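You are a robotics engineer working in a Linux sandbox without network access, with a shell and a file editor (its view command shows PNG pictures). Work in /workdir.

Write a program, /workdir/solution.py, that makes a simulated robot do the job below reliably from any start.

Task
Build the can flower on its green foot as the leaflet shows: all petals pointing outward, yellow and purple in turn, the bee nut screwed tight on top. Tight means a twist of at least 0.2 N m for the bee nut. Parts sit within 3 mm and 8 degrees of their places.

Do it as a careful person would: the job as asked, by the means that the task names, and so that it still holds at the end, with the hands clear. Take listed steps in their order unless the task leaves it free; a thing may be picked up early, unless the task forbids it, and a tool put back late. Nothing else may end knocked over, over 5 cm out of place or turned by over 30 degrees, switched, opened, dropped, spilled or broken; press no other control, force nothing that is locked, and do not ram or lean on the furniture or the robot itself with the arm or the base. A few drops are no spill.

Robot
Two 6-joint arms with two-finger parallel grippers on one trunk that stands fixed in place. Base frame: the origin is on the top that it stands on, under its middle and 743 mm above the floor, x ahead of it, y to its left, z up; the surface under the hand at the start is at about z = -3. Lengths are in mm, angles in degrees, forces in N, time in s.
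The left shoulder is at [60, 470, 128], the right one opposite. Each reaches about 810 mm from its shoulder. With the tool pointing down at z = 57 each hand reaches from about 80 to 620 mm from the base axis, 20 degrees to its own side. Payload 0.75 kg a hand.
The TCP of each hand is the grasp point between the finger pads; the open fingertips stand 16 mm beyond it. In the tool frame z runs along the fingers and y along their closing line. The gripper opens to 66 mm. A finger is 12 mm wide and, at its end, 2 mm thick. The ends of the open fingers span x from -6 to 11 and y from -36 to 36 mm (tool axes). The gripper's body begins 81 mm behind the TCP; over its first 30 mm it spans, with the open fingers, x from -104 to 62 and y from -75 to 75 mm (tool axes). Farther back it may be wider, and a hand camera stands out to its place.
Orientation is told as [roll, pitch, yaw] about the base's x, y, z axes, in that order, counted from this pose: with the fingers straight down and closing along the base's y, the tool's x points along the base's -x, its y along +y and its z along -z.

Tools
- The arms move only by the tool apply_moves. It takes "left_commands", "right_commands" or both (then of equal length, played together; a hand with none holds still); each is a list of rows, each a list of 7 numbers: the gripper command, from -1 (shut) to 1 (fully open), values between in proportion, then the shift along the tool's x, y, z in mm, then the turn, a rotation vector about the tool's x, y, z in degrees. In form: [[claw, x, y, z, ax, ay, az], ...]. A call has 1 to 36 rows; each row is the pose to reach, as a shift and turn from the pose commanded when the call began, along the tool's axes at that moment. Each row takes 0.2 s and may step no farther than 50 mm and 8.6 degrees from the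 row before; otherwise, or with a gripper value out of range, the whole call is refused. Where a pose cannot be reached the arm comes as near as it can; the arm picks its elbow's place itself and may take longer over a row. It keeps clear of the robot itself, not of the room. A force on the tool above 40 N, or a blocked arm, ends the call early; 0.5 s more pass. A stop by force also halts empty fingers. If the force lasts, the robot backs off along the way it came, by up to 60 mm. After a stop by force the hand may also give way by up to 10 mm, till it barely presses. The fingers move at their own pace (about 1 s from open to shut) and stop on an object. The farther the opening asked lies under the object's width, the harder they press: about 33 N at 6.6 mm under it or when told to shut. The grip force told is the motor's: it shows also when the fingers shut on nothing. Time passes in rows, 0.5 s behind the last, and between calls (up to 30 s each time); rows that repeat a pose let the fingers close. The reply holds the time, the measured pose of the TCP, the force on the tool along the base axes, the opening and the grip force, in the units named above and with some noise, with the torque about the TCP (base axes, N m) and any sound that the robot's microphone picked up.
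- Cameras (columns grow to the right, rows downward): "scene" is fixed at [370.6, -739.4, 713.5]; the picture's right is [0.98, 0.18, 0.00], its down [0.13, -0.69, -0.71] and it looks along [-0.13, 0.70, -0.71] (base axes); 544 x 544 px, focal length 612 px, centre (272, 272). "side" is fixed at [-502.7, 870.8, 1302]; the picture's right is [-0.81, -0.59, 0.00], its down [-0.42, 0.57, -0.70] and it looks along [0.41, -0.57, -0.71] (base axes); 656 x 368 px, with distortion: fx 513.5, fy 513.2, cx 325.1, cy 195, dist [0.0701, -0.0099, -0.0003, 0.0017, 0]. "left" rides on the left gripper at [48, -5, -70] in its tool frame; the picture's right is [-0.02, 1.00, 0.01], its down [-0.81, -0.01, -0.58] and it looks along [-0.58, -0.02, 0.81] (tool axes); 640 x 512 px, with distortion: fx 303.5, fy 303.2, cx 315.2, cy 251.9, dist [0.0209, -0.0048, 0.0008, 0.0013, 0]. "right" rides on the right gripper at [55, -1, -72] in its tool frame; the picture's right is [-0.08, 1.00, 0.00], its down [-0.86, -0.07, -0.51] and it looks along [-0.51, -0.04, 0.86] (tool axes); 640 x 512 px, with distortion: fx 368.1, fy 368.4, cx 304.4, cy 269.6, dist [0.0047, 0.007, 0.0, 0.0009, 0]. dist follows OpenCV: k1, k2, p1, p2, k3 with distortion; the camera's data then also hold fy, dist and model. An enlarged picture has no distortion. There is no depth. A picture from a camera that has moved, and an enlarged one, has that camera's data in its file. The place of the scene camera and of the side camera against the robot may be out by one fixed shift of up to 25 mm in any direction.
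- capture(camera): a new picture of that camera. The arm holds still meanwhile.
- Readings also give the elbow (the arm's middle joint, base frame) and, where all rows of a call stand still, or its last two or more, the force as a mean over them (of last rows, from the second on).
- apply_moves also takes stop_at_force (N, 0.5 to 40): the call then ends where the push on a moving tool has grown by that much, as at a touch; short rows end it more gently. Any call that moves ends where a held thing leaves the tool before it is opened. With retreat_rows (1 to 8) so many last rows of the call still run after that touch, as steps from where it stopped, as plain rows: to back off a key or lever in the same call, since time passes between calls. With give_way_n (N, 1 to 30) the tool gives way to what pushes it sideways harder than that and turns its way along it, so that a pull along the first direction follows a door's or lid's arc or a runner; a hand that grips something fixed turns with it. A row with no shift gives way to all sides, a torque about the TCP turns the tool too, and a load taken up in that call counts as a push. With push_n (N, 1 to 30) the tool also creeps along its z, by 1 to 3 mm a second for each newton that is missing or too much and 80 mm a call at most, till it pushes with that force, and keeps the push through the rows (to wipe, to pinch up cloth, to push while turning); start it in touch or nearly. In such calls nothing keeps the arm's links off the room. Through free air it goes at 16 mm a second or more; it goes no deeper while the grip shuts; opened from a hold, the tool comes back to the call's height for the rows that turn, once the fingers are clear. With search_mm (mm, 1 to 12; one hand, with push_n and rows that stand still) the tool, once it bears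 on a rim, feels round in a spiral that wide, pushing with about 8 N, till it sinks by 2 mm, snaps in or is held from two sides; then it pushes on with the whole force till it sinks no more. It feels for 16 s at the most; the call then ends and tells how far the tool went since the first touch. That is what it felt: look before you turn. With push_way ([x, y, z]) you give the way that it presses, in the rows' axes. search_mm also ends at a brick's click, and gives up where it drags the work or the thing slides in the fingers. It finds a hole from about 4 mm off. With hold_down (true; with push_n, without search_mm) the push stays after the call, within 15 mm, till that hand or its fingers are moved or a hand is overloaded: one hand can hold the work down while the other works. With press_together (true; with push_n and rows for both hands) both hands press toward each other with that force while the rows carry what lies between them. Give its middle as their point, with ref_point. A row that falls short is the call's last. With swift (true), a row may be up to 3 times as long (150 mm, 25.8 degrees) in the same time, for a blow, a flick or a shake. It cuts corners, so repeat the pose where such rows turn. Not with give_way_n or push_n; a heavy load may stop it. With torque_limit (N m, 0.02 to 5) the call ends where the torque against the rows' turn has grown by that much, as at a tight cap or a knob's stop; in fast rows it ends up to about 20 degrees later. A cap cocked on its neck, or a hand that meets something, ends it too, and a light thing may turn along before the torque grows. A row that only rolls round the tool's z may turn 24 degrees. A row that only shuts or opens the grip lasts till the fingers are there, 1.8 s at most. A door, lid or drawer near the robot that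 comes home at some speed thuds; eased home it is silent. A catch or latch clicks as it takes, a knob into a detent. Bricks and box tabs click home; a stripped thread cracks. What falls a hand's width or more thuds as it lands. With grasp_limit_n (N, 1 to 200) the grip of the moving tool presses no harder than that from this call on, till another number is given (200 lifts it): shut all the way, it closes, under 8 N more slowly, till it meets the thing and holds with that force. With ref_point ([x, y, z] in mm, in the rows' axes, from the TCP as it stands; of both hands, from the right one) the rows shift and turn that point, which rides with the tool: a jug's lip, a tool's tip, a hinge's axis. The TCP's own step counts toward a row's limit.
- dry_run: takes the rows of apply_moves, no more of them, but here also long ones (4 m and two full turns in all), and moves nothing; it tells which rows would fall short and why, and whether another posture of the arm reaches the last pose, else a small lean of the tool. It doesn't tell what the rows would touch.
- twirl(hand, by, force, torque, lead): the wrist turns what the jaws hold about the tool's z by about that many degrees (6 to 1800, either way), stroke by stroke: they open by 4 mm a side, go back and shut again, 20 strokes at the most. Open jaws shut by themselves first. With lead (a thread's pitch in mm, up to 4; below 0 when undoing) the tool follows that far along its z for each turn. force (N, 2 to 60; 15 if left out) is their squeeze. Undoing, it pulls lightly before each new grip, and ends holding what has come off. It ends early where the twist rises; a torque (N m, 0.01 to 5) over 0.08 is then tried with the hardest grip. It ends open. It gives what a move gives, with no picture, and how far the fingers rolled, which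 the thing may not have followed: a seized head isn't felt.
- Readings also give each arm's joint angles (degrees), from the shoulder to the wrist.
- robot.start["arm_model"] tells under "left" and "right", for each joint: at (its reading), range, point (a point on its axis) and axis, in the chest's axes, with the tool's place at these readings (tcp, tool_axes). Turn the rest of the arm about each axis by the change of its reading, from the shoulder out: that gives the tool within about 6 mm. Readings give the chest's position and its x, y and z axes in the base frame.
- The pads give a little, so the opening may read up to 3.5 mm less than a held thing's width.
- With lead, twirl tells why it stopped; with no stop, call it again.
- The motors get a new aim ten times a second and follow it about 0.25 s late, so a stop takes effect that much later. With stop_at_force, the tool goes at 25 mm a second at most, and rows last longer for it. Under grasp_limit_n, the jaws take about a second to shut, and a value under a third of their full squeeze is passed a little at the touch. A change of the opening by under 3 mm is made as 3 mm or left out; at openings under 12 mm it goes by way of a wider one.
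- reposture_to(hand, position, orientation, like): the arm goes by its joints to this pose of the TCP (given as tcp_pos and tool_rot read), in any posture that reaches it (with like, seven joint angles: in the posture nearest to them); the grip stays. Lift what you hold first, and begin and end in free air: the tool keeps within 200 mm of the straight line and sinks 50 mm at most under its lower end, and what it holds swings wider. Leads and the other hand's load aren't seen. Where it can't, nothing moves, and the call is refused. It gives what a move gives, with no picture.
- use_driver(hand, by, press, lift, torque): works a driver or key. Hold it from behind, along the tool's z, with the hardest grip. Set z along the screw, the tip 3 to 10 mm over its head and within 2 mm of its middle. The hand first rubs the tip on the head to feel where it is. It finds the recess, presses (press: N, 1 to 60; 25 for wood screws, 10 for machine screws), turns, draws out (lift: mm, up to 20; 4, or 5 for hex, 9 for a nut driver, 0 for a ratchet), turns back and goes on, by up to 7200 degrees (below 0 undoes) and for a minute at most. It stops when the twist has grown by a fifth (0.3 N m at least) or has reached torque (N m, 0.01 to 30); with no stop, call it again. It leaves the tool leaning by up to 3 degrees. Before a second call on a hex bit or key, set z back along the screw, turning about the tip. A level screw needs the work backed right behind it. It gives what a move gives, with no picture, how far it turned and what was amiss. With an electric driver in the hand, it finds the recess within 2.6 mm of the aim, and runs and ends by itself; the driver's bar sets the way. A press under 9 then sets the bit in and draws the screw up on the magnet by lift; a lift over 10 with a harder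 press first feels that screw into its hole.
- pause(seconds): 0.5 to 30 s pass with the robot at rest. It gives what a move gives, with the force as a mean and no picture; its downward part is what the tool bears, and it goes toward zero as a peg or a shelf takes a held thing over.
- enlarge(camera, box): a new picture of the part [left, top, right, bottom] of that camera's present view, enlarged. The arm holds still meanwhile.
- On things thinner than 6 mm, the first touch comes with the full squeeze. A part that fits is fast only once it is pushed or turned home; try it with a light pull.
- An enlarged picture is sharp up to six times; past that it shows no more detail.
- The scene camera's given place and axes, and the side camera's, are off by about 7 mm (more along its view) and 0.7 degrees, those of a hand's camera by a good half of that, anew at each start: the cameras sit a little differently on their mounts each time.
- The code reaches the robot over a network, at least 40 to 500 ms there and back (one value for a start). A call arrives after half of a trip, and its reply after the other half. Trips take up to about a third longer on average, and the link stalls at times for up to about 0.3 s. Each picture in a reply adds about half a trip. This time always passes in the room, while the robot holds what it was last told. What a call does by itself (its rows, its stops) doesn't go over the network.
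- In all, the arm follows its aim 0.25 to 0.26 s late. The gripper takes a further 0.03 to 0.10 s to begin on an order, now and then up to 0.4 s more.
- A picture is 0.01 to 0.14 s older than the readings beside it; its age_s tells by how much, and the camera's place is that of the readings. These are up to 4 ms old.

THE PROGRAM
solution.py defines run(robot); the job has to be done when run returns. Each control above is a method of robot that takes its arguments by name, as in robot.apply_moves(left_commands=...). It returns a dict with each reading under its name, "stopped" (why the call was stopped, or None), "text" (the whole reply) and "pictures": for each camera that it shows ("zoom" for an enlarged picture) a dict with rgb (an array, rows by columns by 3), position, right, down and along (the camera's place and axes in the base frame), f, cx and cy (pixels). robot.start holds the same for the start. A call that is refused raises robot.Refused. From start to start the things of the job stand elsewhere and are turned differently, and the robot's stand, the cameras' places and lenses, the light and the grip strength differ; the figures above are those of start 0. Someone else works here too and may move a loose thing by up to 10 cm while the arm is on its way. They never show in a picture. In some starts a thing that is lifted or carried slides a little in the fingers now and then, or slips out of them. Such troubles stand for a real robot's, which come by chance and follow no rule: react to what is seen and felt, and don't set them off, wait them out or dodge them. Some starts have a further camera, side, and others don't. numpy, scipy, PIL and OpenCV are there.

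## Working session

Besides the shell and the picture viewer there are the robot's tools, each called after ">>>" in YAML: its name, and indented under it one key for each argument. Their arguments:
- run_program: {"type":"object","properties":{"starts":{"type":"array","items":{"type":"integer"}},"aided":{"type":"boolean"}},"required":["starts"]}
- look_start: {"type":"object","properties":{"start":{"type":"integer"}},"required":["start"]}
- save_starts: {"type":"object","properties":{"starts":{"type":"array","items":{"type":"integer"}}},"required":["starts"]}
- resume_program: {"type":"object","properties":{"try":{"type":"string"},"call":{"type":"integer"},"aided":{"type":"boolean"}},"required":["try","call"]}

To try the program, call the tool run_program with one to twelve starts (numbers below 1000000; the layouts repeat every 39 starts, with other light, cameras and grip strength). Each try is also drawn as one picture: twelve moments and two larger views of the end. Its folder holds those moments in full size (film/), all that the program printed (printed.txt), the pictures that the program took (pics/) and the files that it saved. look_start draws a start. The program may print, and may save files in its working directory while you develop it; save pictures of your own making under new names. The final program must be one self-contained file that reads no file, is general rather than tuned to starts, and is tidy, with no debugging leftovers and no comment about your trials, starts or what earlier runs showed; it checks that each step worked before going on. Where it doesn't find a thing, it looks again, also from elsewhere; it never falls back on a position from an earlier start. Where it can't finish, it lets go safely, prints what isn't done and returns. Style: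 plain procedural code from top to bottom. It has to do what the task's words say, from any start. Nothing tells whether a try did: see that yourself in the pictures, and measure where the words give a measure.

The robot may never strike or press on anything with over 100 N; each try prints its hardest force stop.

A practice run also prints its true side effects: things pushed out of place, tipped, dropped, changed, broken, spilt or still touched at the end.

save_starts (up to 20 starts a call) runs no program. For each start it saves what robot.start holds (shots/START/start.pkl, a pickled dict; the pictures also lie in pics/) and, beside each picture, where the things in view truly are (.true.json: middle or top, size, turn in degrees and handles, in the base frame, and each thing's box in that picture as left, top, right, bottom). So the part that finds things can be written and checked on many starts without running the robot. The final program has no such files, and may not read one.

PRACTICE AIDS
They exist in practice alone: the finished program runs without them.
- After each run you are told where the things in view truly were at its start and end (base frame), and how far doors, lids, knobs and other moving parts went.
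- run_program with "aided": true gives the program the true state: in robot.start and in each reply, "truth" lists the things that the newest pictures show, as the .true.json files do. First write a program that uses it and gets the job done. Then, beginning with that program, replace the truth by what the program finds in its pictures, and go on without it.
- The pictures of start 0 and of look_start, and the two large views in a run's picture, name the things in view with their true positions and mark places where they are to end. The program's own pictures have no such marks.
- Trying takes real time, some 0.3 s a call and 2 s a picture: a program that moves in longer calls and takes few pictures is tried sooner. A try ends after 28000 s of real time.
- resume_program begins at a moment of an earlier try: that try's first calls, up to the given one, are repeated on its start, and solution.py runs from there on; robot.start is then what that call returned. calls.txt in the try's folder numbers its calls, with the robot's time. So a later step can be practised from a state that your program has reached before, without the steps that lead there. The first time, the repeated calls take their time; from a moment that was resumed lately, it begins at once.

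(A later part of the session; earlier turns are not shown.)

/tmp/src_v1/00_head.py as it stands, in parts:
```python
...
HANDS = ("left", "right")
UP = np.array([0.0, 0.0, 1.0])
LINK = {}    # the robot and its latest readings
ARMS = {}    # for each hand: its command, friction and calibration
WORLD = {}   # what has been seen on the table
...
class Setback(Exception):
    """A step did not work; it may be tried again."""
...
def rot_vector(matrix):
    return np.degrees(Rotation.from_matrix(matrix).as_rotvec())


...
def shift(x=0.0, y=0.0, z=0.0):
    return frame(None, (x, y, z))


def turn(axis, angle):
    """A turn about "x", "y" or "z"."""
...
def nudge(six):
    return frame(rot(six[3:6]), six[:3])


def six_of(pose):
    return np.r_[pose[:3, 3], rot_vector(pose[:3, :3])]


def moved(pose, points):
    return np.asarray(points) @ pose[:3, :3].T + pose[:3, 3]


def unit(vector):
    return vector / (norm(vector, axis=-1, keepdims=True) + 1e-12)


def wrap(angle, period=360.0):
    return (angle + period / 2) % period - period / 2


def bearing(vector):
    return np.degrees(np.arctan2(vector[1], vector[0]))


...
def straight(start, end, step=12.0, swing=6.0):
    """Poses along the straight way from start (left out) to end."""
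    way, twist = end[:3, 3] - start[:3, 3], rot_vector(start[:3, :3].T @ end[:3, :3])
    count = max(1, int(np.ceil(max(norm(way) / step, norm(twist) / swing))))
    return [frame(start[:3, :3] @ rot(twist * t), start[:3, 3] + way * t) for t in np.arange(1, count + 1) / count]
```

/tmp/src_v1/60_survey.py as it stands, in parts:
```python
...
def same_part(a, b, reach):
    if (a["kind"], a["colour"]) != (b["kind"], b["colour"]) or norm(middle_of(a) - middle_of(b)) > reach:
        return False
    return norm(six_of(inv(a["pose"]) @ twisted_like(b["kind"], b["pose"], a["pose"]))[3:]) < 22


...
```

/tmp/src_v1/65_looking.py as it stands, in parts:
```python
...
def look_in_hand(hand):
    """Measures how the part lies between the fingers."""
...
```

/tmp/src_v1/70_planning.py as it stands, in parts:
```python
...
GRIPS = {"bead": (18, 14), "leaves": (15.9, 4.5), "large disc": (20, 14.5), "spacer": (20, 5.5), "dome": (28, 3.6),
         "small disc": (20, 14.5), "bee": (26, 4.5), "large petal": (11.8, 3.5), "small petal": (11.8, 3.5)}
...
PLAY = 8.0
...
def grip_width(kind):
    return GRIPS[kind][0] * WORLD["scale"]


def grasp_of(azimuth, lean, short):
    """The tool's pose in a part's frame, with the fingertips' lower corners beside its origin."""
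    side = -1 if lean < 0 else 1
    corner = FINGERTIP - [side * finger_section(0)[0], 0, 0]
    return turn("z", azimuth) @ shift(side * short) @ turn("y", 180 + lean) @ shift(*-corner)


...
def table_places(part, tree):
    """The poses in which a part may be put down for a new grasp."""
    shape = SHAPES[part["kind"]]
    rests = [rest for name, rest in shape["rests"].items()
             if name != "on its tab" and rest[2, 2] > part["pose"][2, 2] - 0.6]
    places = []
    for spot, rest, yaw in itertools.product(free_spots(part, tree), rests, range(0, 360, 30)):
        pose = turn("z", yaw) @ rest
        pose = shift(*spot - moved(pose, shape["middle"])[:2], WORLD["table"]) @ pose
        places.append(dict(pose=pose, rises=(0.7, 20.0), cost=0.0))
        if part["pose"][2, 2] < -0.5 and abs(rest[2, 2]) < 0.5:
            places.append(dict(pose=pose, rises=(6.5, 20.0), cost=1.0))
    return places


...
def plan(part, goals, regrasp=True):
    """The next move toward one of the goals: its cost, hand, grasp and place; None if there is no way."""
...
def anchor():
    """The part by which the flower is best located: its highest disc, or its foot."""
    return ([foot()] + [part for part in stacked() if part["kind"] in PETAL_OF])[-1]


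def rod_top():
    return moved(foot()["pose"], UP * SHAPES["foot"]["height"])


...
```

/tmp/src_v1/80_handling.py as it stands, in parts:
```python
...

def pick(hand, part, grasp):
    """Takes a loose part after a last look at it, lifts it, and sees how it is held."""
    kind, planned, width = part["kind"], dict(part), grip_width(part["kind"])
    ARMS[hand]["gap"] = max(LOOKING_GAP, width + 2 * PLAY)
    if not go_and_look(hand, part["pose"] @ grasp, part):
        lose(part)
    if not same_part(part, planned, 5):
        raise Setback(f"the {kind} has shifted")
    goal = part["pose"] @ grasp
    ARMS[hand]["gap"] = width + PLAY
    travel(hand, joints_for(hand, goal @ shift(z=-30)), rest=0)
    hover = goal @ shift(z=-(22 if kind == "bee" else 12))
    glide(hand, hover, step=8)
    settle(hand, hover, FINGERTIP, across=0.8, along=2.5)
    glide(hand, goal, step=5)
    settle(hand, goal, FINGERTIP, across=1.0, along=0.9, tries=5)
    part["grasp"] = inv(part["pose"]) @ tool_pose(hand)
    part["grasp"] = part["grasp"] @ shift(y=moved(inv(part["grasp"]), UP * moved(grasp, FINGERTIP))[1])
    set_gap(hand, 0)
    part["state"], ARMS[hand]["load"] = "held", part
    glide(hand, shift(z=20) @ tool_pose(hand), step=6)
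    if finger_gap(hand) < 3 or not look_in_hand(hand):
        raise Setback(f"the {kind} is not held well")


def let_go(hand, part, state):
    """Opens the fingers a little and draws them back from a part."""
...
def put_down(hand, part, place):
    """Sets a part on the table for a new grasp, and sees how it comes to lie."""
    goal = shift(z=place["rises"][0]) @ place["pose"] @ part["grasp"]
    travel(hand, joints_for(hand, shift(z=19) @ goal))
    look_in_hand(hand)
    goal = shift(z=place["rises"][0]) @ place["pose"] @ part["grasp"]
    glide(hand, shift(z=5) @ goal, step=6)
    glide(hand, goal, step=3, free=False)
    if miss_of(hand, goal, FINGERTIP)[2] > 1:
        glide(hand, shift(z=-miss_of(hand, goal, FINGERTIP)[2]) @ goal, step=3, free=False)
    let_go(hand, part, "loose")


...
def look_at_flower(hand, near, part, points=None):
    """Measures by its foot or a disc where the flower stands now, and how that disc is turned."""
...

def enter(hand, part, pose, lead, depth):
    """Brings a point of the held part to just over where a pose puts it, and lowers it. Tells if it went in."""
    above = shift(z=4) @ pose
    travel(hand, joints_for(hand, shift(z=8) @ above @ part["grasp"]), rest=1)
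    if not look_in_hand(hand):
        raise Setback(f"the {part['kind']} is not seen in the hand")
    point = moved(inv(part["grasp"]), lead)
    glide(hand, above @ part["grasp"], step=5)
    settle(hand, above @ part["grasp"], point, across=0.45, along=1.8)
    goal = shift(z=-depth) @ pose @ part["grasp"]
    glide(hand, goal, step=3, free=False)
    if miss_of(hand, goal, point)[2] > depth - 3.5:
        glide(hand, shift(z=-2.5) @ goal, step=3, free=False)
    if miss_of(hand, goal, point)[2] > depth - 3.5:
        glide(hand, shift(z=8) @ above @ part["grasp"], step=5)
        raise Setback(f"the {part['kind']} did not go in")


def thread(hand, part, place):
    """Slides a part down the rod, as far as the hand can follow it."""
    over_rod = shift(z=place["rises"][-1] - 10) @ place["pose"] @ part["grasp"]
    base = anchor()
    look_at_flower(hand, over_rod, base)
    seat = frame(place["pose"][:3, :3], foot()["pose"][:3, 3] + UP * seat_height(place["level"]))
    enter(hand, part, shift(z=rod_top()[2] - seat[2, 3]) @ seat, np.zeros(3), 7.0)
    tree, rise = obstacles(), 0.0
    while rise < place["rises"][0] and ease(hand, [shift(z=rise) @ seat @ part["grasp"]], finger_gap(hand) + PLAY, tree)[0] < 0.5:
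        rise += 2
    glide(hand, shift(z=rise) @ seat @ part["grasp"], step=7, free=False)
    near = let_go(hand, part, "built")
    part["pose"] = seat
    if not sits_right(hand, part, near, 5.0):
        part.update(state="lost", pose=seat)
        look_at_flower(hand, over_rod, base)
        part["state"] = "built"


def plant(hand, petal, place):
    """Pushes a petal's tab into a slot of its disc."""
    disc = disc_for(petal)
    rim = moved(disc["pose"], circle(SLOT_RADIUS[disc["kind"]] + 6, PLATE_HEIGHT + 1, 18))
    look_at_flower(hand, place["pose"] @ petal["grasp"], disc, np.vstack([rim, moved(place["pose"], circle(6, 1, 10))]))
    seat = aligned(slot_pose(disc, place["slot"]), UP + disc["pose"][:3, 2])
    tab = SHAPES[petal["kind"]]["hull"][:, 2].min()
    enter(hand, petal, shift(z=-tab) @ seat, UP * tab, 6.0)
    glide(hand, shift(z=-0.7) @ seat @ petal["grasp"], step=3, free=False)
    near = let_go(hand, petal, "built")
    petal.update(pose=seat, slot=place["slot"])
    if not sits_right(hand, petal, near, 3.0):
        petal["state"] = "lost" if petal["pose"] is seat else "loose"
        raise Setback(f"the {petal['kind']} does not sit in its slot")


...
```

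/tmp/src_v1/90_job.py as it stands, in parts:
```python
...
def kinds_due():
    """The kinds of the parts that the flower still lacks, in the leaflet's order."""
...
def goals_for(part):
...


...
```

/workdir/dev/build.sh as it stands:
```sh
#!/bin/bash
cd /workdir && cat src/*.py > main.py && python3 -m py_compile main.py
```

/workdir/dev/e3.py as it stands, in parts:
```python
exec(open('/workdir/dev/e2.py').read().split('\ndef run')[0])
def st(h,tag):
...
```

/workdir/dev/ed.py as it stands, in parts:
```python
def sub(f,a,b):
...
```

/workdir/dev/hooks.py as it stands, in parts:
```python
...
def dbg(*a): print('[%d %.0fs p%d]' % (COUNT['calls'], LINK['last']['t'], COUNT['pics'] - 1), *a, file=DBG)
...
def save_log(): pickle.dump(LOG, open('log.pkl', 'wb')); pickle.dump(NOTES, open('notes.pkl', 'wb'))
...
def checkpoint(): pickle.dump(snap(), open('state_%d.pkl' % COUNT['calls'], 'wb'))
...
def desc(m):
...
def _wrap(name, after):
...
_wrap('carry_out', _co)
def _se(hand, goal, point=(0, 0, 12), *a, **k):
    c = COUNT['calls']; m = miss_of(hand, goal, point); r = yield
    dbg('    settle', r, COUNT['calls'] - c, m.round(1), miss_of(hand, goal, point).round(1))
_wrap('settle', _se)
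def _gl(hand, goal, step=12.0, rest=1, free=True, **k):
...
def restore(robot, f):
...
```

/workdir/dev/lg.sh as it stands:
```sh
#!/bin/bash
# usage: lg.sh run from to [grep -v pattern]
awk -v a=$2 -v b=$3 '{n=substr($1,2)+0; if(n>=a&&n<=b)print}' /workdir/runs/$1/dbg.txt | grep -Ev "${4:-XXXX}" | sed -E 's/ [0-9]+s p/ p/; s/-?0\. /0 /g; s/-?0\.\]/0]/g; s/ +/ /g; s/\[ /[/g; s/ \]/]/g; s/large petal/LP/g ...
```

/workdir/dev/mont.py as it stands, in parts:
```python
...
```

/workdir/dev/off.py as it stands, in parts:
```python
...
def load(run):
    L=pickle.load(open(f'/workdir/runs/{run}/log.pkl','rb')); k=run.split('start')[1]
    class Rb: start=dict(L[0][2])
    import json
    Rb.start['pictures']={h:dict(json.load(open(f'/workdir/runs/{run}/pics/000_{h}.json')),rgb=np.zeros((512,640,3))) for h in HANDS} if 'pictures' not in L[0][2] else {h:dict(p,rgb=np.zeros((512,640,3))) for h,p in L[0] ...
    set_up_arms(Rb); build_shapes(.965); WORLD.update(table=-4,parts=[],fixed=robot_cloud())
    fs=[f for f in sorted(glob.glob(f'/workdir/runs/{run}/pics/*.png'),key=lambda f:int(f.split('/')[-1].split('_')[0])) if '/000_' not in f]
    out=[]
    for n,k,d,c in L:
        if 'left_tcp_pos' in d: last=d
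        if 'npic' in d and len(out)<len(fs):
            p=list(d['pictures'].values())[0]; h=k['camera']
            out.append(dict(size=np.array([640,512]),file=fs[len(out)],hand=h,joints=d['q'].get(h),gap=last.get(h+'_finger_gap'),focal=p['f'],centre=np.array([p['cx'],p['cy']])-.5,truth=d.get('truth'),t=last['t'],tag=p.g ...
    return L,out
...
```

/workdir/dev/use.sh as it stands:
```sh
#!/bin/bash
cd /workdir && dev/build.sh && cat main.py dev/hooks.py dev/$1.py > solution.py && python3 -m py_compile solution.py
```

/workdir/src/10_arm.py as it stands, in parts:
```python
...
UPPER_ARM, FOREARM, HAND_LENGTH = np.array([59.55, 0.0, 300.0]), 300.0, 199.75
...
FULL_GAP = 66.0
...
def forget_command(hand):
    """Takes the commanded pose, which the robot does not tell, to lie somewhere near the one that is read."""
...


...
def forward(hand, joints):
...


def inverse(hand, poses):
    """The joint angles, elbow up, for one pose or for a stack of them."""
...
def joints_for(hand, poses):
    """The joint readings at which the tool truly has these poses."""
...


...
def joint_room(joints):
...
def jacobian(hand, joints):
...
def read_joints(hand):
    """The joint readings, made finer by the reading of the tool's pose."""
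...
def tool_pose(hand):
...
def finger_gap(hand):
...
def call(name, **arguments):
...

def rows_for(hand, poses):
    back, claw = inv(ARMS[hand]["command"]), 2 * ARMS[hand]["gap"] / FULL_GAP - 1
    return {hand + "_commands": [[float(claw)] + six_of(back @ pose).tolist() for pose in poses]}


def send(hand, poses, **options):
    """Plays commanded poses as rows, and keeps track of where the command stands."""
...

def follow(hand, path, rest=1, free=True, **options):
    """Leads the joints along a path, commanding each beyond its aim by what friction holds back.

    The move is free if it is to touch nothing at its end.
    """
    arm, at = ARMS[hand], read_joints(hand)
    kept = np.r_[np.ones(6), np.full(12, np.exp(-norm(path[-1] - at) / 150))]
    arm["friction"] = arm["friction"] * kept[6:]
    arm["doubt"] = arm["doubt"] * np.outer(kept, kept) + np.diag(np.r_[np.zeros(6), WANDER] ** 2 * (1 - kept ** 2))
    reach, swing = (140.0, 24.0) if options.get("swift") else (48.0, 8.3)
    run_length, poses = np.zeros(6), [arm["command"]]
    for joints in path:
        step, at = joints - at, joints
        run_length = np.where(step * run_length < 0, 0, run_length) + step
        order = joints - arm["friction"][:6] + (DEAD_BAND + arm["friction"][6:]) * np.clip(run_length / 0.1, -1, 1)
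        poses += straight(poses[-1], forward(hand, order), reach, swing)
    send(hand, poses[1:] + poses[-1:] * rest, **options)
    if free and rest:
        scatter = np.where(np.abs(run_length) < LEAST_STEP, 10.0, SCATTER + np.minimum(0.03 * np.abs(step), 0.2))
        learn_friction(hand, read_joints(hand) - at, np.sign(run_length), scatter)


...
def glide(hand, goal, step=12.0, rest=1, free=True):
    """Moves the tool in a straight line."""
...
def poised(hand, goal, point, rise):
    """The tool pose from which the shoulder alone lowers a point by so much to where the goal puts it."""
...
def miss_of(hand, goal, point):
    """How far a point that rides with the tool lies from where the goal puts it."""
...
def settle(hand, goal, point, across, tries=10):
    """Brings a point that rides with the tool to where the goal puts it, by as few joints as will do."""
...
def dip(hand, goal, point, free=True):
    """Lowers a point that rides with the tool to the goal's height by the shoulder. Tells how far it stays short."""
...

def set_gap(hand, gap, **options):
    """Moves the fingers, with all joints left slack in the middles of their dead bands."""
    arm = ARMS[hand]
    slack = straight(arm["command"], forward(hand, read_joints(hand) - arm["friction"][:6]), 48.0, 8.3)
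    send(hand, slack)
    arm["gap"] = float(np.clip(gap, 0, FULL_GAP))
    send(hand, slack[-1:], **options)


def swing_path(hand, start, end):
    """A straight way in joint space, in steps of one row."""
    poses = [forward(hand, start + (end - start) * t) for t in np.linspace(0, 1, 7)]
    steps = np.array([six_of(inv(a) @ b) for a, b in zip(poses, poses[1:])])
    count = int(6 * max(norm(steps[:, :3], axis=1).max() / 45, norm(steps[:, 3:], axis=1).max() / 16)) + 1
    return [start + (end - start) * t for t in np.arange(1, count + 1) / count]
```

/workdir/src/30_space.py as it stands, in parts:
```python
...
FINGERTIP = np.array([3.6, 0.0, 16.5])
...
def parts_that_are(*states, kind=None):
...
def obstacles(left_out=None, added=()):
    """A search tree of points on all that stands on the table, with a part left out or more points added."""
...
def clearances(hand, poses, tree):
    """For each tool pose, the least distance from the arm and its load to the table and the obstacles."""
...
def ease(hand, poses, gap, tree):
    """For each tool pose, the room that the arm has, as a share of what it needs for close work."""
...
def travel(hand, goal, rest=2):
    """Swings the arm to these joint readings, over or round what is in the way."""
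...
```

```bash
cd /workdir && python3 - <<'EOF'
import sys,re; sys.path.insert(0,'/workdir/dev')
from ed import sub
f='/workdir/src/10_arm.py'; s=open(f).read()
a=s.index('def rows_for'); b=s.index('def follow(hand')
s=s[:a]+'''def send(hand, poses, last_gap=None, **options):
    """Plays commanded poses as rows, and keeps track of where the command stands."""
    arm = ARMS[hand]
    gaps = [arm["gap"]] * (len(poses) - 1) + [arm["gap"] if last_gap is None else last_gap]
    for first in range(0, len(poses), 36):
        batch, back = list(zip(poses, gaps))[first:first + 36], inv(arm["command"])
        rows = [np.r_[2 * gap / FULL_GAP - 1, six_of(back @ pose)].tolist() for pose, gap in batch]
        reply = call("apply_moves", **{hand + "_commands": rows}, **options)
        arm["command"], arm["gap"] = batch[-1]
        if reply["stopped"] or "out of reach" in reply["text"]:
            forget_command(hand)
            raise Setback(reply["stopped"] or "the arm fell short")


'''+s[b:]
a=s.index('def set_gap'); b=s.index('def swing_path')
s=s[:a]+'''def set_gap(hand, gap):
    """Moves the fingers, with all joints left slack in the middles of their dead bands."""
    arm = ARMS[hand]
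    slack = straight(arm["command"], forward(hand, read_joints(hand) - arm["friction"][:6]), 48.0, 8.3)
    send(hand, slack + slack[-1:], last_gap=gap)


'''+s[b:]
open(f,'w').write(s)

f='/workdir/src/80_handling.py'; s=open(f).read()
a=s.index('    if not same_part(part, planned, 5)'); b=s.index('    part["grasp"] = inv(part["pose"]) @ tool_pose(hand)')
s=s[:a]+'''    if not same_part(part, planned, 8):
        raise Setback(f"the {kind} has shifted")
    ARMS[hand]["gap"] = width + PLAY
    reach_for(hand, part["pose"] @ grasp, 22 if kind == "bee" else 9)
'''+s[b:]
s=s.replace('''def pick(hand, part, grasp):''','''def reach_for(hand, goal, depth):
    """Brings the open fingers down round a part, which stands in between them by this depth."""
    above = poised(hand, goal, FINGERTIP, 4.0)
    travel(hand, joints_for(hand, above @ shift(z=-depth - 18)), rest=0)
    for back, across in ((depth, 1.5), (0, 0.8)):
        glide(hand, above @ shift(z=-back), step=6)
        settle(hand, above @ shift(z=-back), FINGERTIP, across)
    for _ in range(4):
        if abs(dip(hand, goal, FINGERTIP)) < 0.8:
            break


def pick(hand, part, grasp):''')
a=s.index('    glide(hand, shift(z=5) @ goal, step=6)'); b=s.index('    let_go(hand, part, "loose")')
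s=s[:a]+'''    above = poised(hand, goal, FINGERTIP, 6.0)
    glide(hand, above, step=6)
    settle(hand, above, FINGERTIP, 3.0)
    if dip(hand, goal, FINGERTIP, free=False) > 1:
        dip(hand, shift(z=-1.5) @ goal, FINGERTIP, free=False)
'''+s[b:]
a=s.index('def enter('); b=s.index('def thread(')
s=s[:a]+'''def hover(hand, part, pose, lead):
    """Sees how the part is held, and poises its leading point over where a pose puts it."""
    for aside in (0, 20, -20):
        view = shift(z=16 + abs(aside)) @ pose @ part["grasp"] @ shift(y=aside)
        if not aside or joint_room(joints_for(hand, view)) > 0 and clearances(hand, [view], obstacles())[0] > 3:
            travel(hand, joints_for(hand, view), rest=1)
            before = part["grasp"]
            if look_in_hand(hand):
                break
    else:
        raise Setback(f"the {part['kind']} is not seen in the hand")
    if norm(six_of(inv(before) @ part["grasp"]) * [1, 1, 1, 0.4, 0.4, 0.4]) > 4:
        raise Setback(f"the {part['kind']} has slid in the fingers")
    point = moved(inv(part["grasp"]), lead)
    above = poised(hand, pose @ part["grasp"], point, 7.0)
    glide(hand, above, step=5)
    settle(hand, above, point, 0.45)
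    return pose @ part["grasp"], point


def enter(hand, part, pose, lead):
    """Lowers the held part's leading point into the mouth where a pose puts it."""
    mouth, point = hover(hand, part, pose, lead)
    if all(dip(hand, shift(z=-depth) @ mouth, point, free=False) > depth - 3 for depth in (4.5, 6.0)):
        glide(hand, shift(z=14) @ mouth, step=5)
        raise Setback(f"the {part['kind']} did not go in")


'''+s[b:]
s=s.replace('@ seat, np.zeros(3), 7.0)','@ seat, np.zeros(3))').replace('@ seat, UP * tab, 6.0)','@ seat, UP * tab)')
open(f,'w').write(s)
sub('70_planning.py','rises=(0.7, 20.0), cost=0.0','rises=(0.0, 20.0), cost=0.0')
f='/workdir/dev/hooks.py'; s=open(f).read()
s=s.replace('''def _se(hand, goal, point=(0, 0, 12), *a, **k):
    c = COUNT['calls']; m = miss_of(hand, goal, point); r = yield
    dbg('    settle', r, COUNT['calls'] - c, m.round(1), miss_of(hand, goal, point).round(1))
''','''def _di(hand, goal, point, free=True):
    m = miss_of(hand, goal, point); r = yield
    dbg('    dip', '' if free else 'push', round(m[2], 1), miss_of(hand, goal, point).round(1))
_wrap('dip', _di)
def _se(hand, goal, point, across, *a, **k):
    c = COUNT['calls']; m = miss_of(hand, goal, point); r = yield
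    dbg('    settle', r or across, COUNT['calls'] - c, m.round(1), miss_of(hand, goal, point).round(1) if COUNT['calls'] > c else '')
''')
open(f,'w').write(s)
EOF
cat > dev/e9.py <<'EOF'
def stroke_for(hand, grasp, tree):
    yaws, free = np.arange(0, -720, -10), True
    for rise in (14, -9):
        tools = np.array([shift(*rod_top() + UP * rise) @ turn("z", yaw) @ grasp for yaw in yaws])
        joints = joints_for(hand, tools)
        free &= (joint_room(joints) > 3) & (ease(hand, tools, grip_width("bee") + PLAY, tree) > 0.6)
    free[1:] &= np.abs(np.diff(joints, axis=0)).max(1) < 30
    return max((run[1:] for run in np.split(yaws, np.flatnonzero(~free))), key=len)
def run(robot):
    try:
        restore(robot,'017_start22/state_926.pkl')
        for h in HANDS: ARMS[h]['friction']=np.zeros(12); forget_command(h)
        for p in WORLD['parts']: p.setdefault('set aside',0)
        bee=parts_that_are('loose',kind='bee')[0]
        move=plan(bee,goals_for(bee)); dbg(desc(move)); hand=move['hand']
        pick(hand,bee,move['grasp'])
        yaws=stroke_for(hand,bee['grasp'],obstacles()); dbg(yaws[[0,-1]])
        look_at_flower(hand, shift(*rod_top())@turn('z',yaws[0])@bee['grasp'], anchor())
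        mouth,point=hover(hand,bee,shift(*rod_top())@turn('z',yaws[0]),np.zeros(3))
        checkpoint()
        dip(hand,shift(z=-1.5)@mouth,point,free=False); look_in_hand(hand)
        def st(tag): dbg(tag,miss_of(hand,mouth,point).round(1),'lag',(inverse(hand,ARMS[hand]['command'])-read_joints(hand)).round(1),LINK['last'][hand+'_ft_torque'],finger_gap(hand))
        g=bee['grasp']
        for n in range(11):
            z=moved(tool_pose(hand),point)[2]-1.0
            path=joints_for(hand,[shift(*rod_top()[:2],z+(yaw-yaws[0])/360)@turn('z',yaw)@g for yaw in yaws])
            try: follow(hand,path,free=False,swift=True,torque_limit=0.25)
            except Setback as e: st('stop'); dbg(LINK['last']['text'][-300:]); look_in_hand(hand); break
            st('turned'); look_in_hand(hand)
            if n==0:
                dip(hand,shift(z=3)@tool_pose(hand),point,free=False); st('pulled')
            set_gap(hand,grip_width('bee')+PLAY); st('open'); look_in_hand(hand)
            g=shift(z=GRIPS['bee'][1])@grasp_of(wrap(bearing(g[:3,1])-90),0,1.5); z=(tool_pose(hand)@inv(bee['grasp']))[2,3]; point=inv(g)[:3,3]; mouth=shift(*rod_top())@g
            follow(hand,joints_for(hand,[shift(*rod_top()[:2],z)@turn('z',yaw)@g for yaw in yaws[::2][::-1]]),swift=True); st('back')
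            set_gap(hand,0); st('shut'); checkpoint()
    finally: save_log(); print(kinds_due(),COUNT,round(time.time()-T0),round(time.process_time()))
EOF
dev/use.sh e9
```

```text
(no output)
```

>>> resume_program:
  try: "017_start22"
  call: 926

```text
start 22: the program crashed; ended at 1124 s after 31 calls; force stops 0; side effects: cf nut is still touched; picture: runs/023_start22/film.png
truly, at the start (base frame, mm): flower foot middle [348.0, 81.0, 72.0], turned 180.0 degrees; long stem bead middle [177.0, 193.0, 9.0], turned 70.0 degrees; pair of leaves middle [431.0, 27.0, 4.0], turned -102.0 degrees; long stem bead middle [222.0, 236.0, 9.0], turned -11.0 degrees; large slotted disc middle [403.0, 206.0, 9.0], turned -129.0 degrees; spacer bead middle [320.0, 349.0, 5.0], turned -154.0 degrees; small slotted disc middle [350.0, -85.0, 9.0], turned -140.0 degrees; domed bead middle [454.0, -87.0, 4.0], turned -46.0 degrees; large petal middle [249.0, 11.0, 0.0], turned 81.0 degrees; large petal middle [340.0, -288.0, 12.0], turned -52.0 degrees; large petal middle [141.0, 26.0, 0.0], turned 90.0 degrees; large petal middle [139.0, -241.0, 0.0], turned -149.0 degrees; large petal middle [228.0, -287.0, 8.0], turned -164.0 degrees; large petal middle [133.0, -118.0, 0.0], turned -153.0 degrees; small petal middle [80.0, 167.0, 9.0], turned -32.0 degrees; small petal middle [529.0, 355.0, 9.0], turned -8.0 degrees
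truly, at the end (base frame, mm): flower foot middle [348.0, 81.0, 72.0], turned 180.0 degrees; pair of leaves middle [349.0, 80.0, 42.0], turned 179.0 degrees; long stem bead middle [348.0, 81.0, 26.0], turned -38.0 degrees; large slotted disc middle [349.0, 80.0, 80.0], turned 124.0 degrees; small slotted disc middle [348.0, 80.0, 114.0], turned -134.0 degrees; domed bead middle [348.0, 81.0, 131.0], turned -22.0 degrees; large petal middle [366.0, 123.0, 90.0], turned 41.0 degrees; large petal middle [289.0, 76.0, 83.0], turned -176.0 degrees; large petal middle [323.0, 26.0, 83.0], turned -116.0 degrees; large petal middle [315.0, 130.0, 83.0], turned 124.0 degrees; large petal middle [409.0, 85.0, 83.0], turned 4.0 degrees; large petal middle [382.0, 30.0, 83.0], turned -56.0 degrees; small petal middle [380.0, 113.0, 115.0], turned 46.0 degrees; small petal middle [393.0, 69.0, 115.0], turned -14.0 degrees; small petal middle [361.0, 36.0, 115.0], turned -74.0 degrees; small petal middle [316.0, 47.0, 115.0], turned -134.0 degrees
['bee'] {'calls': 31, 'pics': 4} 74 2
Traceback (most recent call last):
  File "solution.py", line 2127, in run
    mouth,point=hover(hand,bee,shift(*rod_top())@turn('z',yaws[0]),np.zeros(3))
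                ~~~~~^^^^^^^^^^^^^^^^^^^^^^^^^^^^^^^^^^^^^^^^^^^^^^^^^^^^^^^^^^
  File "solution.py", line 1849, in hover
    settle(hand, above, point, 0.45)
    ~~~~~~^^^^^^^^^^^^^^^^^^^^^^^^^^
  File "solution.py", line 2053, in g
    try: r = f(*a, **k)
             ~^^^^^^^^^
  File "solution.py", line 328, in settle
    raise Setback("the arm does not settle")
<run_path>.Setback: the arm does not settle
```

```bash
cd /workdir && dev/lg.sh 023_start22 0 999
```

```text
[0 p-1] 0.0 l az 30 lean -0 steps 1
[3 p0] look_at bee T [0.90/1.00] [0 0 -0.6] [-0.2 0 0]
[6 p0] settle 1.5 1 [-0.3 -0.5 -2.3] [-0.3 -1.3 0.9]
[12 p0] settle 0.8 5 [-1.2 0.6 -1.1] [-0.1 -0.4 0.3]
[13 p0] dip 4.3 [1. -0.1 0]
[16 p1] in_hand T [0.83/0.59] gap 24.1 [-0.5 -0.2 -0.2] [-0.2 -2.6 0]
[16 p1] [-280 -610]
[18 p2] look_at small disc T [0.93/0.21] [-1.7 0.5 0.2] [0.1 -0.2 0]
[20 p3] in_hand T [0.85/0.59] gap 24.1 [-0.2 -0.1 0.3] [0.3 0.1 0]
[31 p3] settle the arm does not settle 10 [-1.5 0.1 -6.] [-0.4 -0.3 -1.4]
```

```bash
cd /workdir && cat > dev/f4.py <<'EOF'
from off import *
run=sys.argv[1]; L,P=load(run); hand=sys.argv[2]; pq=None
for i in range(int(sys.argv[3]),int(sys.argv[4])+1):
    n,k,d,c=L[i]
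    if hand+'_commands' in k:
        LINK['last']=d; q=read_joints(hand); R=k[hand+'_commands']; c0=inverse(hand,c[hand]); c1=inverse(hand,c[hand]@nudge(np.array(R[-1][1:])))
        print(i,len(R),'dc',(c1-c0).round(2),'dq',(q-(q if pq is None else pq)).round(2),'c-q',(c1-q).round(2),d[hand+'_finger_gap'],q.round() if pq is None else ''); pq=q
EOF
cd dev; python3 f4.py 023_start22 left 4 31 | sed -E 's/-?0\. +/0 /g; s/ +/ /g'
```

```text
Traceback (most recent call last):
  File "/workdir/dev/f4.py", line 2, in <module>
    run=sys.argv[1]; L,P=load(run); hand=sys.argv[2]; pq=None
                         ~~~~^^^^^
  File "/workdir/dev/off.py", line 11, in load
    set_up_arms(Rb); build_shapes(.965); WORLD.update(table=-4,parts=[],fixed=robot_cloud())
    ~~~~~~~~~~~^^^^
  File "/workdir/main.py", line 127, in set_up_arms
    mount = inv(read_pose(hand)) @ camera_frame(robot.start["pictures"][hand])
                                                ~~~~~~~~~~~~~~~~~~~~~~~^^^^^^
KeyError: 'left'
```

```bash
cd /workdir/dev && python3 - <<'EOF'
s=open('off.py').read()
s=s.replace("    class Rb: start=dict(L[0][2])\n","    L0=L[0][2] if 'left' in L[0][2].get('pictures',{}) else pickle.load(open('/workdir/runs/017_start22/log.pkl','rb'))[0][2]\n    class Rb: start=dict(L0)\n")
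s=s.replace("if 'pictures' not in L[0][2] else {h:dict(p,rgb=np.zeros((512,640,3))) for h,p in L[0][2]['pictures'].items()}","if 'pictures' not in L0 else {h:dict(p,rgb=np.zeros((512,640,3))) for h,p in L0['pictures'].items()}")
open('off.py','w').write(s)
EOF
python3 f4.py 023_start22 left 4 31 | sed -E 's/-?0\. +/0 /g; s/ +/ /g'
```

```text
4 1 dc [ 0.72 -3.57 -2.19 0.43 2.28 0.23] dq [0 0 0 0 0 0.] c-q [-0.12 -1.38 -0.82 0.47 0.67 -0.82] 33.3 [ 73. 10 112. 1. 57. 104.]
5 4 dc [-0.25 3.11 2.27 0 -3.78 -0.23] dq [-0.06 1.7 1.07 -0.04 -2.9 0.07] c-q [-0.31 0.03 0.38 0.51 -0.22 -1.12] 33.3 
6 4 dc [ 0.13 -1.52 -0.47 -0.45 0.75 -0.42] dq [ 0.06 -0.52 0.04 -0.06 -0.04 -0.75] c-q [-0.02 -0.71 -0.19 0.04 0.51 -0.04] 33.3 
7 5 dc [-0.32 3.67 1.98 0.49 -4.53 -0.32] dq [-0.13 2.48 1.92 0.39 -4.22 -0.35] c-q [-0.22 0.43 -0.09 0.15 0.08 -0.07] 33.3 
8 4 dc [ 0.19 -0.61 -0.22 -0.72 -0.42 0.56] dq [0 -0.01 0.01 -0.49 0.14 0.4 ] c-q [ 0.03 -0.21 -0.14 -0.05 -0.56 0.09] 33.3 
9 4 dc [0 0 0.01 0.5 -0.1 -0.14] dq [ 0.01 0.01 0 -0.13 -0.54 0.2 ] c-q [ 0.01 -0.23 -0.16 0.51 -0.06 -0.23] 33.3 
10 4 dc [ 0.02 0.01 0 0.09 0.63 0.19] dq [-0.02 0.06 -0.04 -0.01 0.37 -0.01] c-q [ 0.04 -0.29 -0.11 0.53 0.17 -0.02] 33.3 
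11 4 dc [-0.02 -0.71 -0.04 0.12 -0.19 -0.01] dq [-0.01 0.18 0.03 0.6 -0.05 -0.39] c-q [ 0.03 -1.19 -0.19 -0.01 0.05 0.37] 33.3 
12 4 dc [-0.01 -0.26 0.03 -0.5 -0.05 -0.39] dq [-0.01 -0.46 0 -0.17 -0.14 -0.05] c-q [ 0.03 -0.9 -0.17 -0.3 0.12 0.02] 33.3 
13 2 dc [-0.01 1.95 0 0.3 -0.14 -0.05] dq [-0.05 0.67 -0.01 -0.28 -0.02 0.16] c-q [ 0.08 0.37 -0.15 0.3 0 -0.18] 33.3 
14 2 dc [-0.05 -0.66 -0.01 -0.28 -0.02 0.16] dq [ 0 0 0 0.06 0.04 -0.02] c-q [ 0.02 -0.28 -0.16 -0.04 -0.06 -0.01] 24.1 
15 5 dc [0 -2.92 -1.73 0.12 3.89 -0.09] dq [ 0.09 -2.23 -1.35 -0.09 3.69 0.23] c-q [-0.07 -0.97 -0.55 0.17 0.14 -0.32] 24.1 
17 9 dc [-20.09 8.35 -44.6 0.52 35.74 59.84] dq [-20.25 7.54 -45.41 0.82 36.35 59.31] c-q [ 0.09 -0.15 0.25 -0.14 -0.44 0.21] 24.1 
19 2 dc [ 1.32 4.87 -2.44 -0.74 -3.11 1.07] dq [ 1.35 5.29 -3.36 -0.43 -2.05 1.21] c-q [ 0.04 -0.57 0.71 -0.32 -1.32 0 ] 24.1 
21 3 dc [-0.45 -2.04 4.15 0.72 -3.09 -0.4 ] dq [-0.15 -0.85 4.33 0.43 -3.91 -0.22] c-q [-0.16 -1.45 -0.26 -0.05 -0.17 -0.2 ] 24.1 
22 4 dc [ 0.16 -0.64 -0.06 -0.58 -0.49 0.12] dq [-0.07 -0.38 0.2 -0.47 -0.48 -0.1 ] c-q [ 0.09 -1.66 -0.4 -0.19 -0.24 0.03] 24.1 
23 4 dc [-0.07 -0.27 0.2 0.62 0.18 -0.11] dq [-0.15 -0.42 0.16 0.32 -0.1 -0.19] c-q [ 0.17 -1.46 -0.34 0.08 0.03 0.12] 24.1 
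24 4 dc [-0.15 0.76 0.16 0.33 -0.5 -0.19] dq [-0.02 0.02 0.58 0.55 -0.6 -0.1 ] c-q [ 0.04 -0.73 -0.77 -0.14 0.13 0.04] 24.1 
25 4 dc [-0.02 -1.21 0.57 -0.37 -0.51 -0.1 ] dq [ 0.04 -0.66 0.39 -0.39 -0.41 0 ] c-q [-0.03 -1.29 -0.54 -0.1 -0.01 -0.07] 24.1 
26 4 dc [ 0.04 0.61 0.38 0.3 -0.37 0 ] dq [-0.03 0.01 0.46 0.09 -0.48 -0.02] c-q [ 0.04 -0.67 -0.6 0.1 0.08 -0.04] 24.1 
27 4 dc [-0.02 -1.06 0.46 -0.2 -0.47 -0.02] dq [-0.01 -0.18 0.1 0.01 0.02 0 ] c-q [ 0.03 -1.55 -0.22 -0.12 -0.42 -0.05] 24.1 
28 4 dc [-0.01 -0.11 0.1 0.01 -0.15 -0.01] dq [ 0.01 -0.35 0.38 0 -0.4 0 ] c-q [ 0.01 -1.31 -0.5 -0.11 -0.16 -0.06] 24.1 
29 2 dc [ 0.01 0.64 0.38 0 -0.42 0.01] dq [0 -0.03 0.63 -0.02 -0.79 -0.01] c-q [ 0.02 -0.64 -0.75 -0.09 0.21 -0.05] 24.1 
30 8 dc [0 2. -2.5 0.28 3.03 0 ] dq [ 0.09 0.92 -1.84 0.08 2.84 -0.01] c-q [-0.07 0.43 -1.4 0.12 0.38 -0.05] 24.1 
31 5 dc [ 0.1 -2.03 0.85 -0.52 -1.6 0 ] dq [ 0.03 -0.07 -0.08 -0.08 -0.97 -0.03] c-q [-0.02 -1.63 -0.23 -0.34 -0.29 -0.02] 24.1 
```

```bash
cd /workdir/dev && export OMP_NUM_THREADS=1 && cat > g2.py <<'EOF'
from off import *
run=sys.argv[1]; L,P=load(run); hand=sys.argv[2]
B=np.array([.12,.68,.45,.22,.26,.12]); way=np.zeros(6); rows=[]
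for i,(n,k,d,c) in enumerate(L[:-1]):
    if not k or hand+'_commands' not in k: continue
    if d['stopped'] or 'out of reach' in d['text']: break
    R=np.array(k[hand+'_commands']); LINK['last']=d; q=read_joints(hand)
    Q=inverse(hand,[c[hand]]+[c[hand]@nudge(r[1:]) for r in R])
    for a,b in zip(Q,Q[1:]): way=np.clip(way+(b-a)/B,-1,1)
    cmd=c[hand]@nudge(R[-1][1:]); T=forward(hand,q+B*way)
    rows.append((i,len(R),bool(k.get('swift')),cmd,T,cmd[:3,3]-c[hand][:3,3],d['t']))
H=np.vstack([np.r_[np.c_[np.eye(3),np.radians(np.cross(np.eye(3),r[3][:3,3])).T],np.c_[np.zeros((3,3)),np.eye(3)]*10] for r in rows])
y=np.concatenate([np.r_[(r[4]-r[3])[:3,3],10*rot_vector(r[4][:3,:3]@r[3][:3,:3].T)] for r in rows])
e=np.linalg.lstsq(H,y,rcond=None)[0]; res=(y-H@e).reshape(-1,6)/[1,1,1,10,10,10]; print(e,res.std(0))
a,b=int(sys.argv[3]),int(sys.argv[4])
for r,x in zip(rows,res):
    if a<=r[0]<=b: print(r[0],r[1],'S' if r[2] else '-',r[5].round().astype(int),x[:3].round(1))
D=np.array([r[5] for r in rows]); dr=np.diff(res[:,:3],axis=0); n=norm(D[1:],axis=1)
for lo,hi in ((0,.01),(.01,3),(3,8),(8,16),(16,30),(30,60),(60,150),(150,999)):
    m=(n>=lo)&(n<hi); print(lo,hi,m.sum(),np.sqrt((dr[m]**2).mean(0)),'along',np.mean((dr[m]*unit(D[1:][m])).sum(1)).round(2))
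EOF
python3 g2.py 017_start22 left 690 735
```

```text
[-2.33  5.44 -3.79  1.11  0.57 -0.14] [1.41 1.23 2.7  0.46 0.34 0.17]
690 4 - [ 0 -1 44] [-1.4  0.  -2.5]
691 3 S [  0   0 -15] [-1.1  0.1  2.5]
693 10 S [  -4 -162  -81] [ 0.7 -1.1  2.6]
695 1 S [-6  1 19] [ 0.4 -0.3 -6.9]
696 3 - [  6  -4 -32] [-1.5 -0.7 -0.3]
697 1 - [ 2 -2 22] [-1.4 -1.  -4.9]
698 4 - [  2   0 -30] [ 1.9 -1.   1.9]
699 1 - [-6  2 -5] [ 2.9  2.7 -2.7]
700 1 - [ 1 -5 10] [ 3.4 -0.5  4.9]
701 1 - [2 2 9] [ 1.8 -0.2 -0.5]
702 1 - [ 0  0 -1] [ 1.5 -0.4 -3.7]
703 1 - [0 2 0] [ 0.   1.1 -6.7]
704 1 - [0 0 0] [-0.2  1.5 -6.8]
705 5 - [-1 -3 24] [-0.3  0.6 -8. ]
707 13 S [ 59 264 134] [1.  0.5 1. ]
709 4 S [-60 -98 -17] [ 0.7 -1.1  2.2]
711 3 - [-1  5  1] [1.9 1.  0. ]
712 1 - [-3 -2 -2] [ 2.5  1.8 -0.4]
713 1 - [ 2 -4 -5] [ 1.5  2.1 -2.2]
714 1 - [2 2 3] [ 0.9  2.4 -2.8]
715 1 - [0 0 2] [ 0.8  2.4 -2.6]
716 5 - [ -2   2 -25] [0.6 1.3 0.8]
717 6 - [  0   1 -34] [0.3 1.6 1.1]
718 1 - [0 0 0] [0.3 1.4 0.9]
719 4 - [-5  3 45] [0.1 0.8 0.9]
720 3 S [ -1   2 -22] [0.4 0.6 2.7]
722 10 S [-280   90  -96] [3.7 2.  1.5]
724 1 S [-2 -5 -2] [2.7 2.1 0.6]
725 4 - [  2   6 -22] [3.3 0.8 0.4]
726 1 - [ 0 -7  4] [3.1 0.2 0.9]
727 4 - [  0   6 -16] [3.  1.3 1.6]
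728 1 - [ 0 -8  3] [2.5 1.1 0.9]
729 1 - [0 0 0] [ 2.8 -0.7  1.3]
730 5 - [-1 -4 30] [2.2 0.1 1.5]
732 14 S [332 -92 109] [ 1.   1.4 -1.1]
734 2 S [-26  25  -3] [-4.1  0.5 -1.8]
0 0.01 38 [0.37 0.53 0.86] along 0.0
0.01 3 76 [0.68 0.65 1.72] along 0.28
3 8 96 [0.79 0.99 1.63] along 0.18
8 16 81 [0.95 0.89 2.49] along -0.04
16 30 74 [1.02 0.91 3.04] along -1.4
30 60 53 [1.22 0.98 3.8 ] along -2.14
60 150 22 [1.69 1.58 3.1 ] along -0.16
150 999 42 [2.56 2.   4.29] along 0.11
```

```bash
cd /workdir/dev && export OMP_NUM_THREADS=1 && cat > g3.py <<'EOF'
from off import *
def torques(hand):
    d=LINK['last']; q=read_joints(hand); R=forward(hand,q)[:3,:3]; J=jacobian(hand,q)
    return (np.array(d[hand+'_ft_force'])@R)@J[:3]*180/np.pi/1000+(np.array(d[hand+'_ft_torque'])@R)@J[3:]
def series(run,hand):
    L,P=load(run); rows=[]; cmd=None
    for i,(n,k,d,c) in enumerate(L):
        if not k or hand+'_commands' not in k: continue
        if d['stopped'] or 'out of reach' in d['text']: break
        if cmd is None: cmd=c[hand]
        R=np.array(k[hand+'_commands']); LINK['last']=d; cmd=cmd@nudge(R[-1][1:])
        rows.append(dict(i=i,n=len(R),q=read_joints(hand),cmd=cmd,tau=torques(hand),rest=len(R)>1 and (R[-1][1:]==R[-2][1:]).all()))
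    return rows
if __name__=='__main__':
    hand=sys.argv[2]; rows=series(sys.argv[1],hand); Q=np.array([r['q'] for r in rows]); T=np.array([r['tau'] for r in rows]); C=np.array([r['cmd'] for r in rows])
    f=lambda x:wrap(inverse(hand,nudge(x[:6])@C)-Q)+T*x[6:12]
    s=least_squares(lambda x:f(x).ravel(),np.zeros(12),loss='soft_l1',f_scale=.2); print(s.x,f(s.x).std(0),'tau sd',T.std(0))
    lag=wrap(inverse(hand,nudge(s.x[:6])@C)-Q)
    for r,l,t in zip(rows,lag,T):
        if int(sys.argv[3])<=r['i']<=int(sys.argv[4]): print(r['i'],r['n'],l.round(2),(-t).round(2))
EOF
python3 g3.py 017_start22 left 693 705; python3 g3.py 023_start22 left 17 31
```

```text
[-0.88  3.69  0.43  0.6   0.18 -0.12  0.08  0.25  0.13  0.23 -0.04  1.11] [0.21 0.73 0.48 0.37 0.36 0.35] tau sd [0.41 1.68 2.54 0.16 1.71 0.04]
693 10 [-0.18  0.01  0.03 -0.12 -0.62 -0.04] [ 0.08 -0.18 -2.03 -0.13 -2.12 -0.05]
695 1 [-0.01 -2.36  1.16  0.14 -0.73  0.05] [-0.28  1.1   5.24  0.05  4.66  0.01]
696 3 [-0.38 -0.11 -0.23  0.23 -0.68 -0.08] [ 0.13 -1.81 -4.62  0.05 -3.94  0.01]
697 1 [-0.38 -1.8  -0.48  0.3  -0.05 -0.19] [-0.16 -1.78  1.27 -0.12  2.27 -0.04]
698 4 [-0.02 -0.04 -0.05 -0.01 -0.39  0.17] [ 0.55 -1.68 -4.62  0.04 -3.77  0.01]
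699 1 [ 0.42 -0.23  0.15 -0.25 -0.04  0.41] [-0.    2.35  2.76 -0.    1.6  -0.01]
700 1 [ 0.25 -0.58  0.83  0.01 -0.9   0.12] [ 1.01 -1.72 -4.52  0.1  -3.7  -0.03]
701 1 [-0.07 -1.97  1.63  0.28 -1.28 -0.08] [-1.08  1.72  4.18 -0.1   3.35  0.06]
702 1 [-0.1  -2.16  1.38  0.33 -0.88 -0.11] [-0.54  1.81  5.18  0.05  4.25  0.02]
703 1 [-0.15 -2.28  1.14  0.28 -0.78  0.07] [-0.59 -1.83  0.95 -0.06  2.    0.05]
704 1 [-0.15 -2.25  1.1   0.28 -0.88  0.26] [-0.21  1.34  1.77  0.09  1.31  0.02]
705 5 [-0.02 -2.09 -0.39  0.3   0.08 -0.19] [ 0.23 -3.61 -1.24 -0.03  0.66 -0.03]
[ 3.99  4.85 -6.03  1.22 -0.03  0.45  0.07  0.36  0.06  0.22 -0.02 -0.53] [0.13 0.7  0.36 0.28 0.41 0.23] tau sd [0.24 1.04 2.43 0.15 1.73 0.05]
17 9 [ 0.18  0.33 -0.09 -0.25 -0.16  0.18] [ 0.27 -1.44 -4.16  0.17 -2.67  0.03]
19 2 [ 0.13 -0.11  0.88 -0.55 -1.25  0.02] [ 0.23 -1.23 -3.81  0.05 -2.9   0.04]
21 3 [-0.17 -1.28  0.63 -0.26 -0.39 -0.15] [-0.1  -0.02  3.97  0.06  3.16  0.03]
22 4 [ 0.06 -1.54  0.37 -0.37 -0.39  0.07] [-0.25 -1.15  2.01 -0.22  2.06 -0.01]
23 4 [ 0.14 -1.38  0.41 -0.07 -0.11  0.15] [ 0.54 -0.6   2.99  0.33  2.85  0.  ]
24 4 [ 0.01 -0.65 -0.01 -0.3  -0.02  0.06] [0.13 0.37 2.67 0.12 1.82 0.02]
25 4 [-0.05 -1.19  0.16 -0.28 -0.09 -0.04] [ 0.15  0.33  3.98 -0.02  2.92 -0.06]
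26 4 [ 0.02 -0.58  0.08 -0.07  0.01 -0.02] [-0.27  0.14  3.12 -0.01  2.32  0.03]
27 4 [ 0.   -1.46  0.43 -0.29 -0.47 -0.04] [ 0.35 -0.34  3.    0.15  2.46 -0.01]
28 4 [-0.01 -1.21  0.15 -0.27 -0.22 -0.05] [0.77 0.1  3.7  0.37 2.8  0.01]
29 2 [-0.01 -0.55 -0.09 -0.25  0.14 -0.04] [0.17 0.4  3.28 0.08 2.29 0.03]
30 8 [-0.1   0.51 -0.71 -0.05  0.31 -0.04] [ 0.3  -1.71 -4.22  0.16 -2.45  0.01]
31 5 [-0.03 -1.44  0.19 -0.49 -0.3  -0.01] [-0.12 -1.27  1.38 -0.19  1.58 -0.03]
```

```bash
cd /workdir && cat > dev/e10.py <<'EOF'
def torques(hand):
    d=LINK['last']; q=read_joints(hand); W=lambda q:(forward(hand,q)@shift(z=-HAND_LENGTH))[:3,3]
    J=np.stack([(W(q+s)-W(q))*100 for s in np.eye(6)[:3]/100],1)
    return -np.array(d[hand+'_ft_force'])@J*180/np.pi/1000
def run(robot):
    try:
        restore(robot,'017_start22/state_926.pkl')
        for h in HANDS: ARMS[h]['friction']=np.zeros(12); forget_command(h)
        h='left'; travel(h,np.array([30,20,70,0,88,100.])); c0=inverse(h,ARMS[h]['command']); q0=read_joints(h); E=np.eye(6)
        def go(d,n=1):
            send(h,[forward(h,c0+d)]*n); dbg(d[[0,1,2,5]].round(2),(read_joints(h)-q0).round(2)[:5],torques(h).round(1))
        for i in range(2): go(0*E[0])
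        for i in range(6): go(E[5]*2*(i%2),1+i//3*4)
        for d in (-.4,-.8,-1.2,-1.6,-2,-2.4,-2.4,-2.4,-2,-1.6,-1.2,-.8,-.4,0,.4,.4,.4): go(E[1]*d)
        for d in (.3,.6,.9,1.2,1.5,1.5,1.5,1.2,.9,.6,.3,0,-3,-3,-3,0,0): go(E[2]*d)
    finally: save_log()
EOF
dev/use.sh e10
```

```text
(no output)
```

>>> resume_program:
  try: "017_start22"
  call: 926

```text
start 22: the program ran to its end; ended at 1123 s after 44 calls; force stops 0; side effects: none; picture: runs/024_start22/film.png
truly, at the start (base frame, mm): flower foot middle [348.0, 81.0, 72.0], turned 180.0 degrees; long stem bead middle [177.0, 193.0, 9.0], turned 70.0 degrees; pair of leaves middle [431.0, 27.0, 4.0], turned -102.0 degrees; long stem bead middle [222.0, 236.0, 9.0], turned -11.0 degrees; large slotted disc middle [403.0, 206.0, 9.0], turned -129.0 degrees; spacer bead middle [320.0, 349.0, 5.0], turned -154.0 degrees; small slotted disc middle [350.0, -85.0, 9.0], turned -140.0 degrees; domed bead middle [454.0, -87.0, 4.0], turned -46.0 degrees; large petal middle [249.0, 11.0, 0.0], turned 81.0 degrees; large petal middle [340.0, -288.0, 12.0], turned -52.0 degrees; large petal middle [141.0, 26.0, 0.0], turned 90.0 degrees; large petal middle [139.0, -241.0, 0.0], turned -149.0 degrees; large petal middle [228.0, -287.0, 8.0], turned -164.0 degrees; large petal middle [133.0, -118.0, 0.0], turned -153.0 degrees; small petal middle [80.0, 167.0, 9.0], turned -32.0 degrees; small petal middle [529.0, 355.0, 9.0], turned -8.0 degrees
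truly, at the end (base frame, mm): flower foot middle [348.0, 81.0, 72.0], turned 180.0 degrees; pair of leaves middle [348.0, 81.0, 42.0], turned 179.0 degrees; long stem bead middle [348.0, 81.0, 26.0], turned -38.0 degrees; large slotted disc middle [348.0, 80.0, 80.0], turned 124.0 degrees; small slotted disc middle [348.0, 80.0, 114.0], turned -134.0 degrees; domed bead middle [348.0, 81.0, 131.0], turned -28.0 degrees; large petal middle [366.0, 124.0, 90.0], turned 41.0 degrees; large petal middle [289.0, 76.0, 83.0], turned -175.0 degrees; large petal middle [322.0, 26.0, 83.0], turned -116.0 degrees; large petal middle [314.0, 130.0, 83.0], turned 124.0 degrees; large petal middle [408.0, 85.0, 83.0], turned 5.0 degrees; large petal middle [382.0, 31.0, 83.0], turned -55.0 degrees; small petal middle [381.0, 112.0, 115.0], turned 45.0 degrees; small petal middle [393.0, 69.0, 115.0], turned -14.0 degrees; small petal middle [361.0, 36.0, 115.0], turned -75.0 degrees; small petal middle [316.0, 48.0, 115.0], turned -136.0 degrees
```

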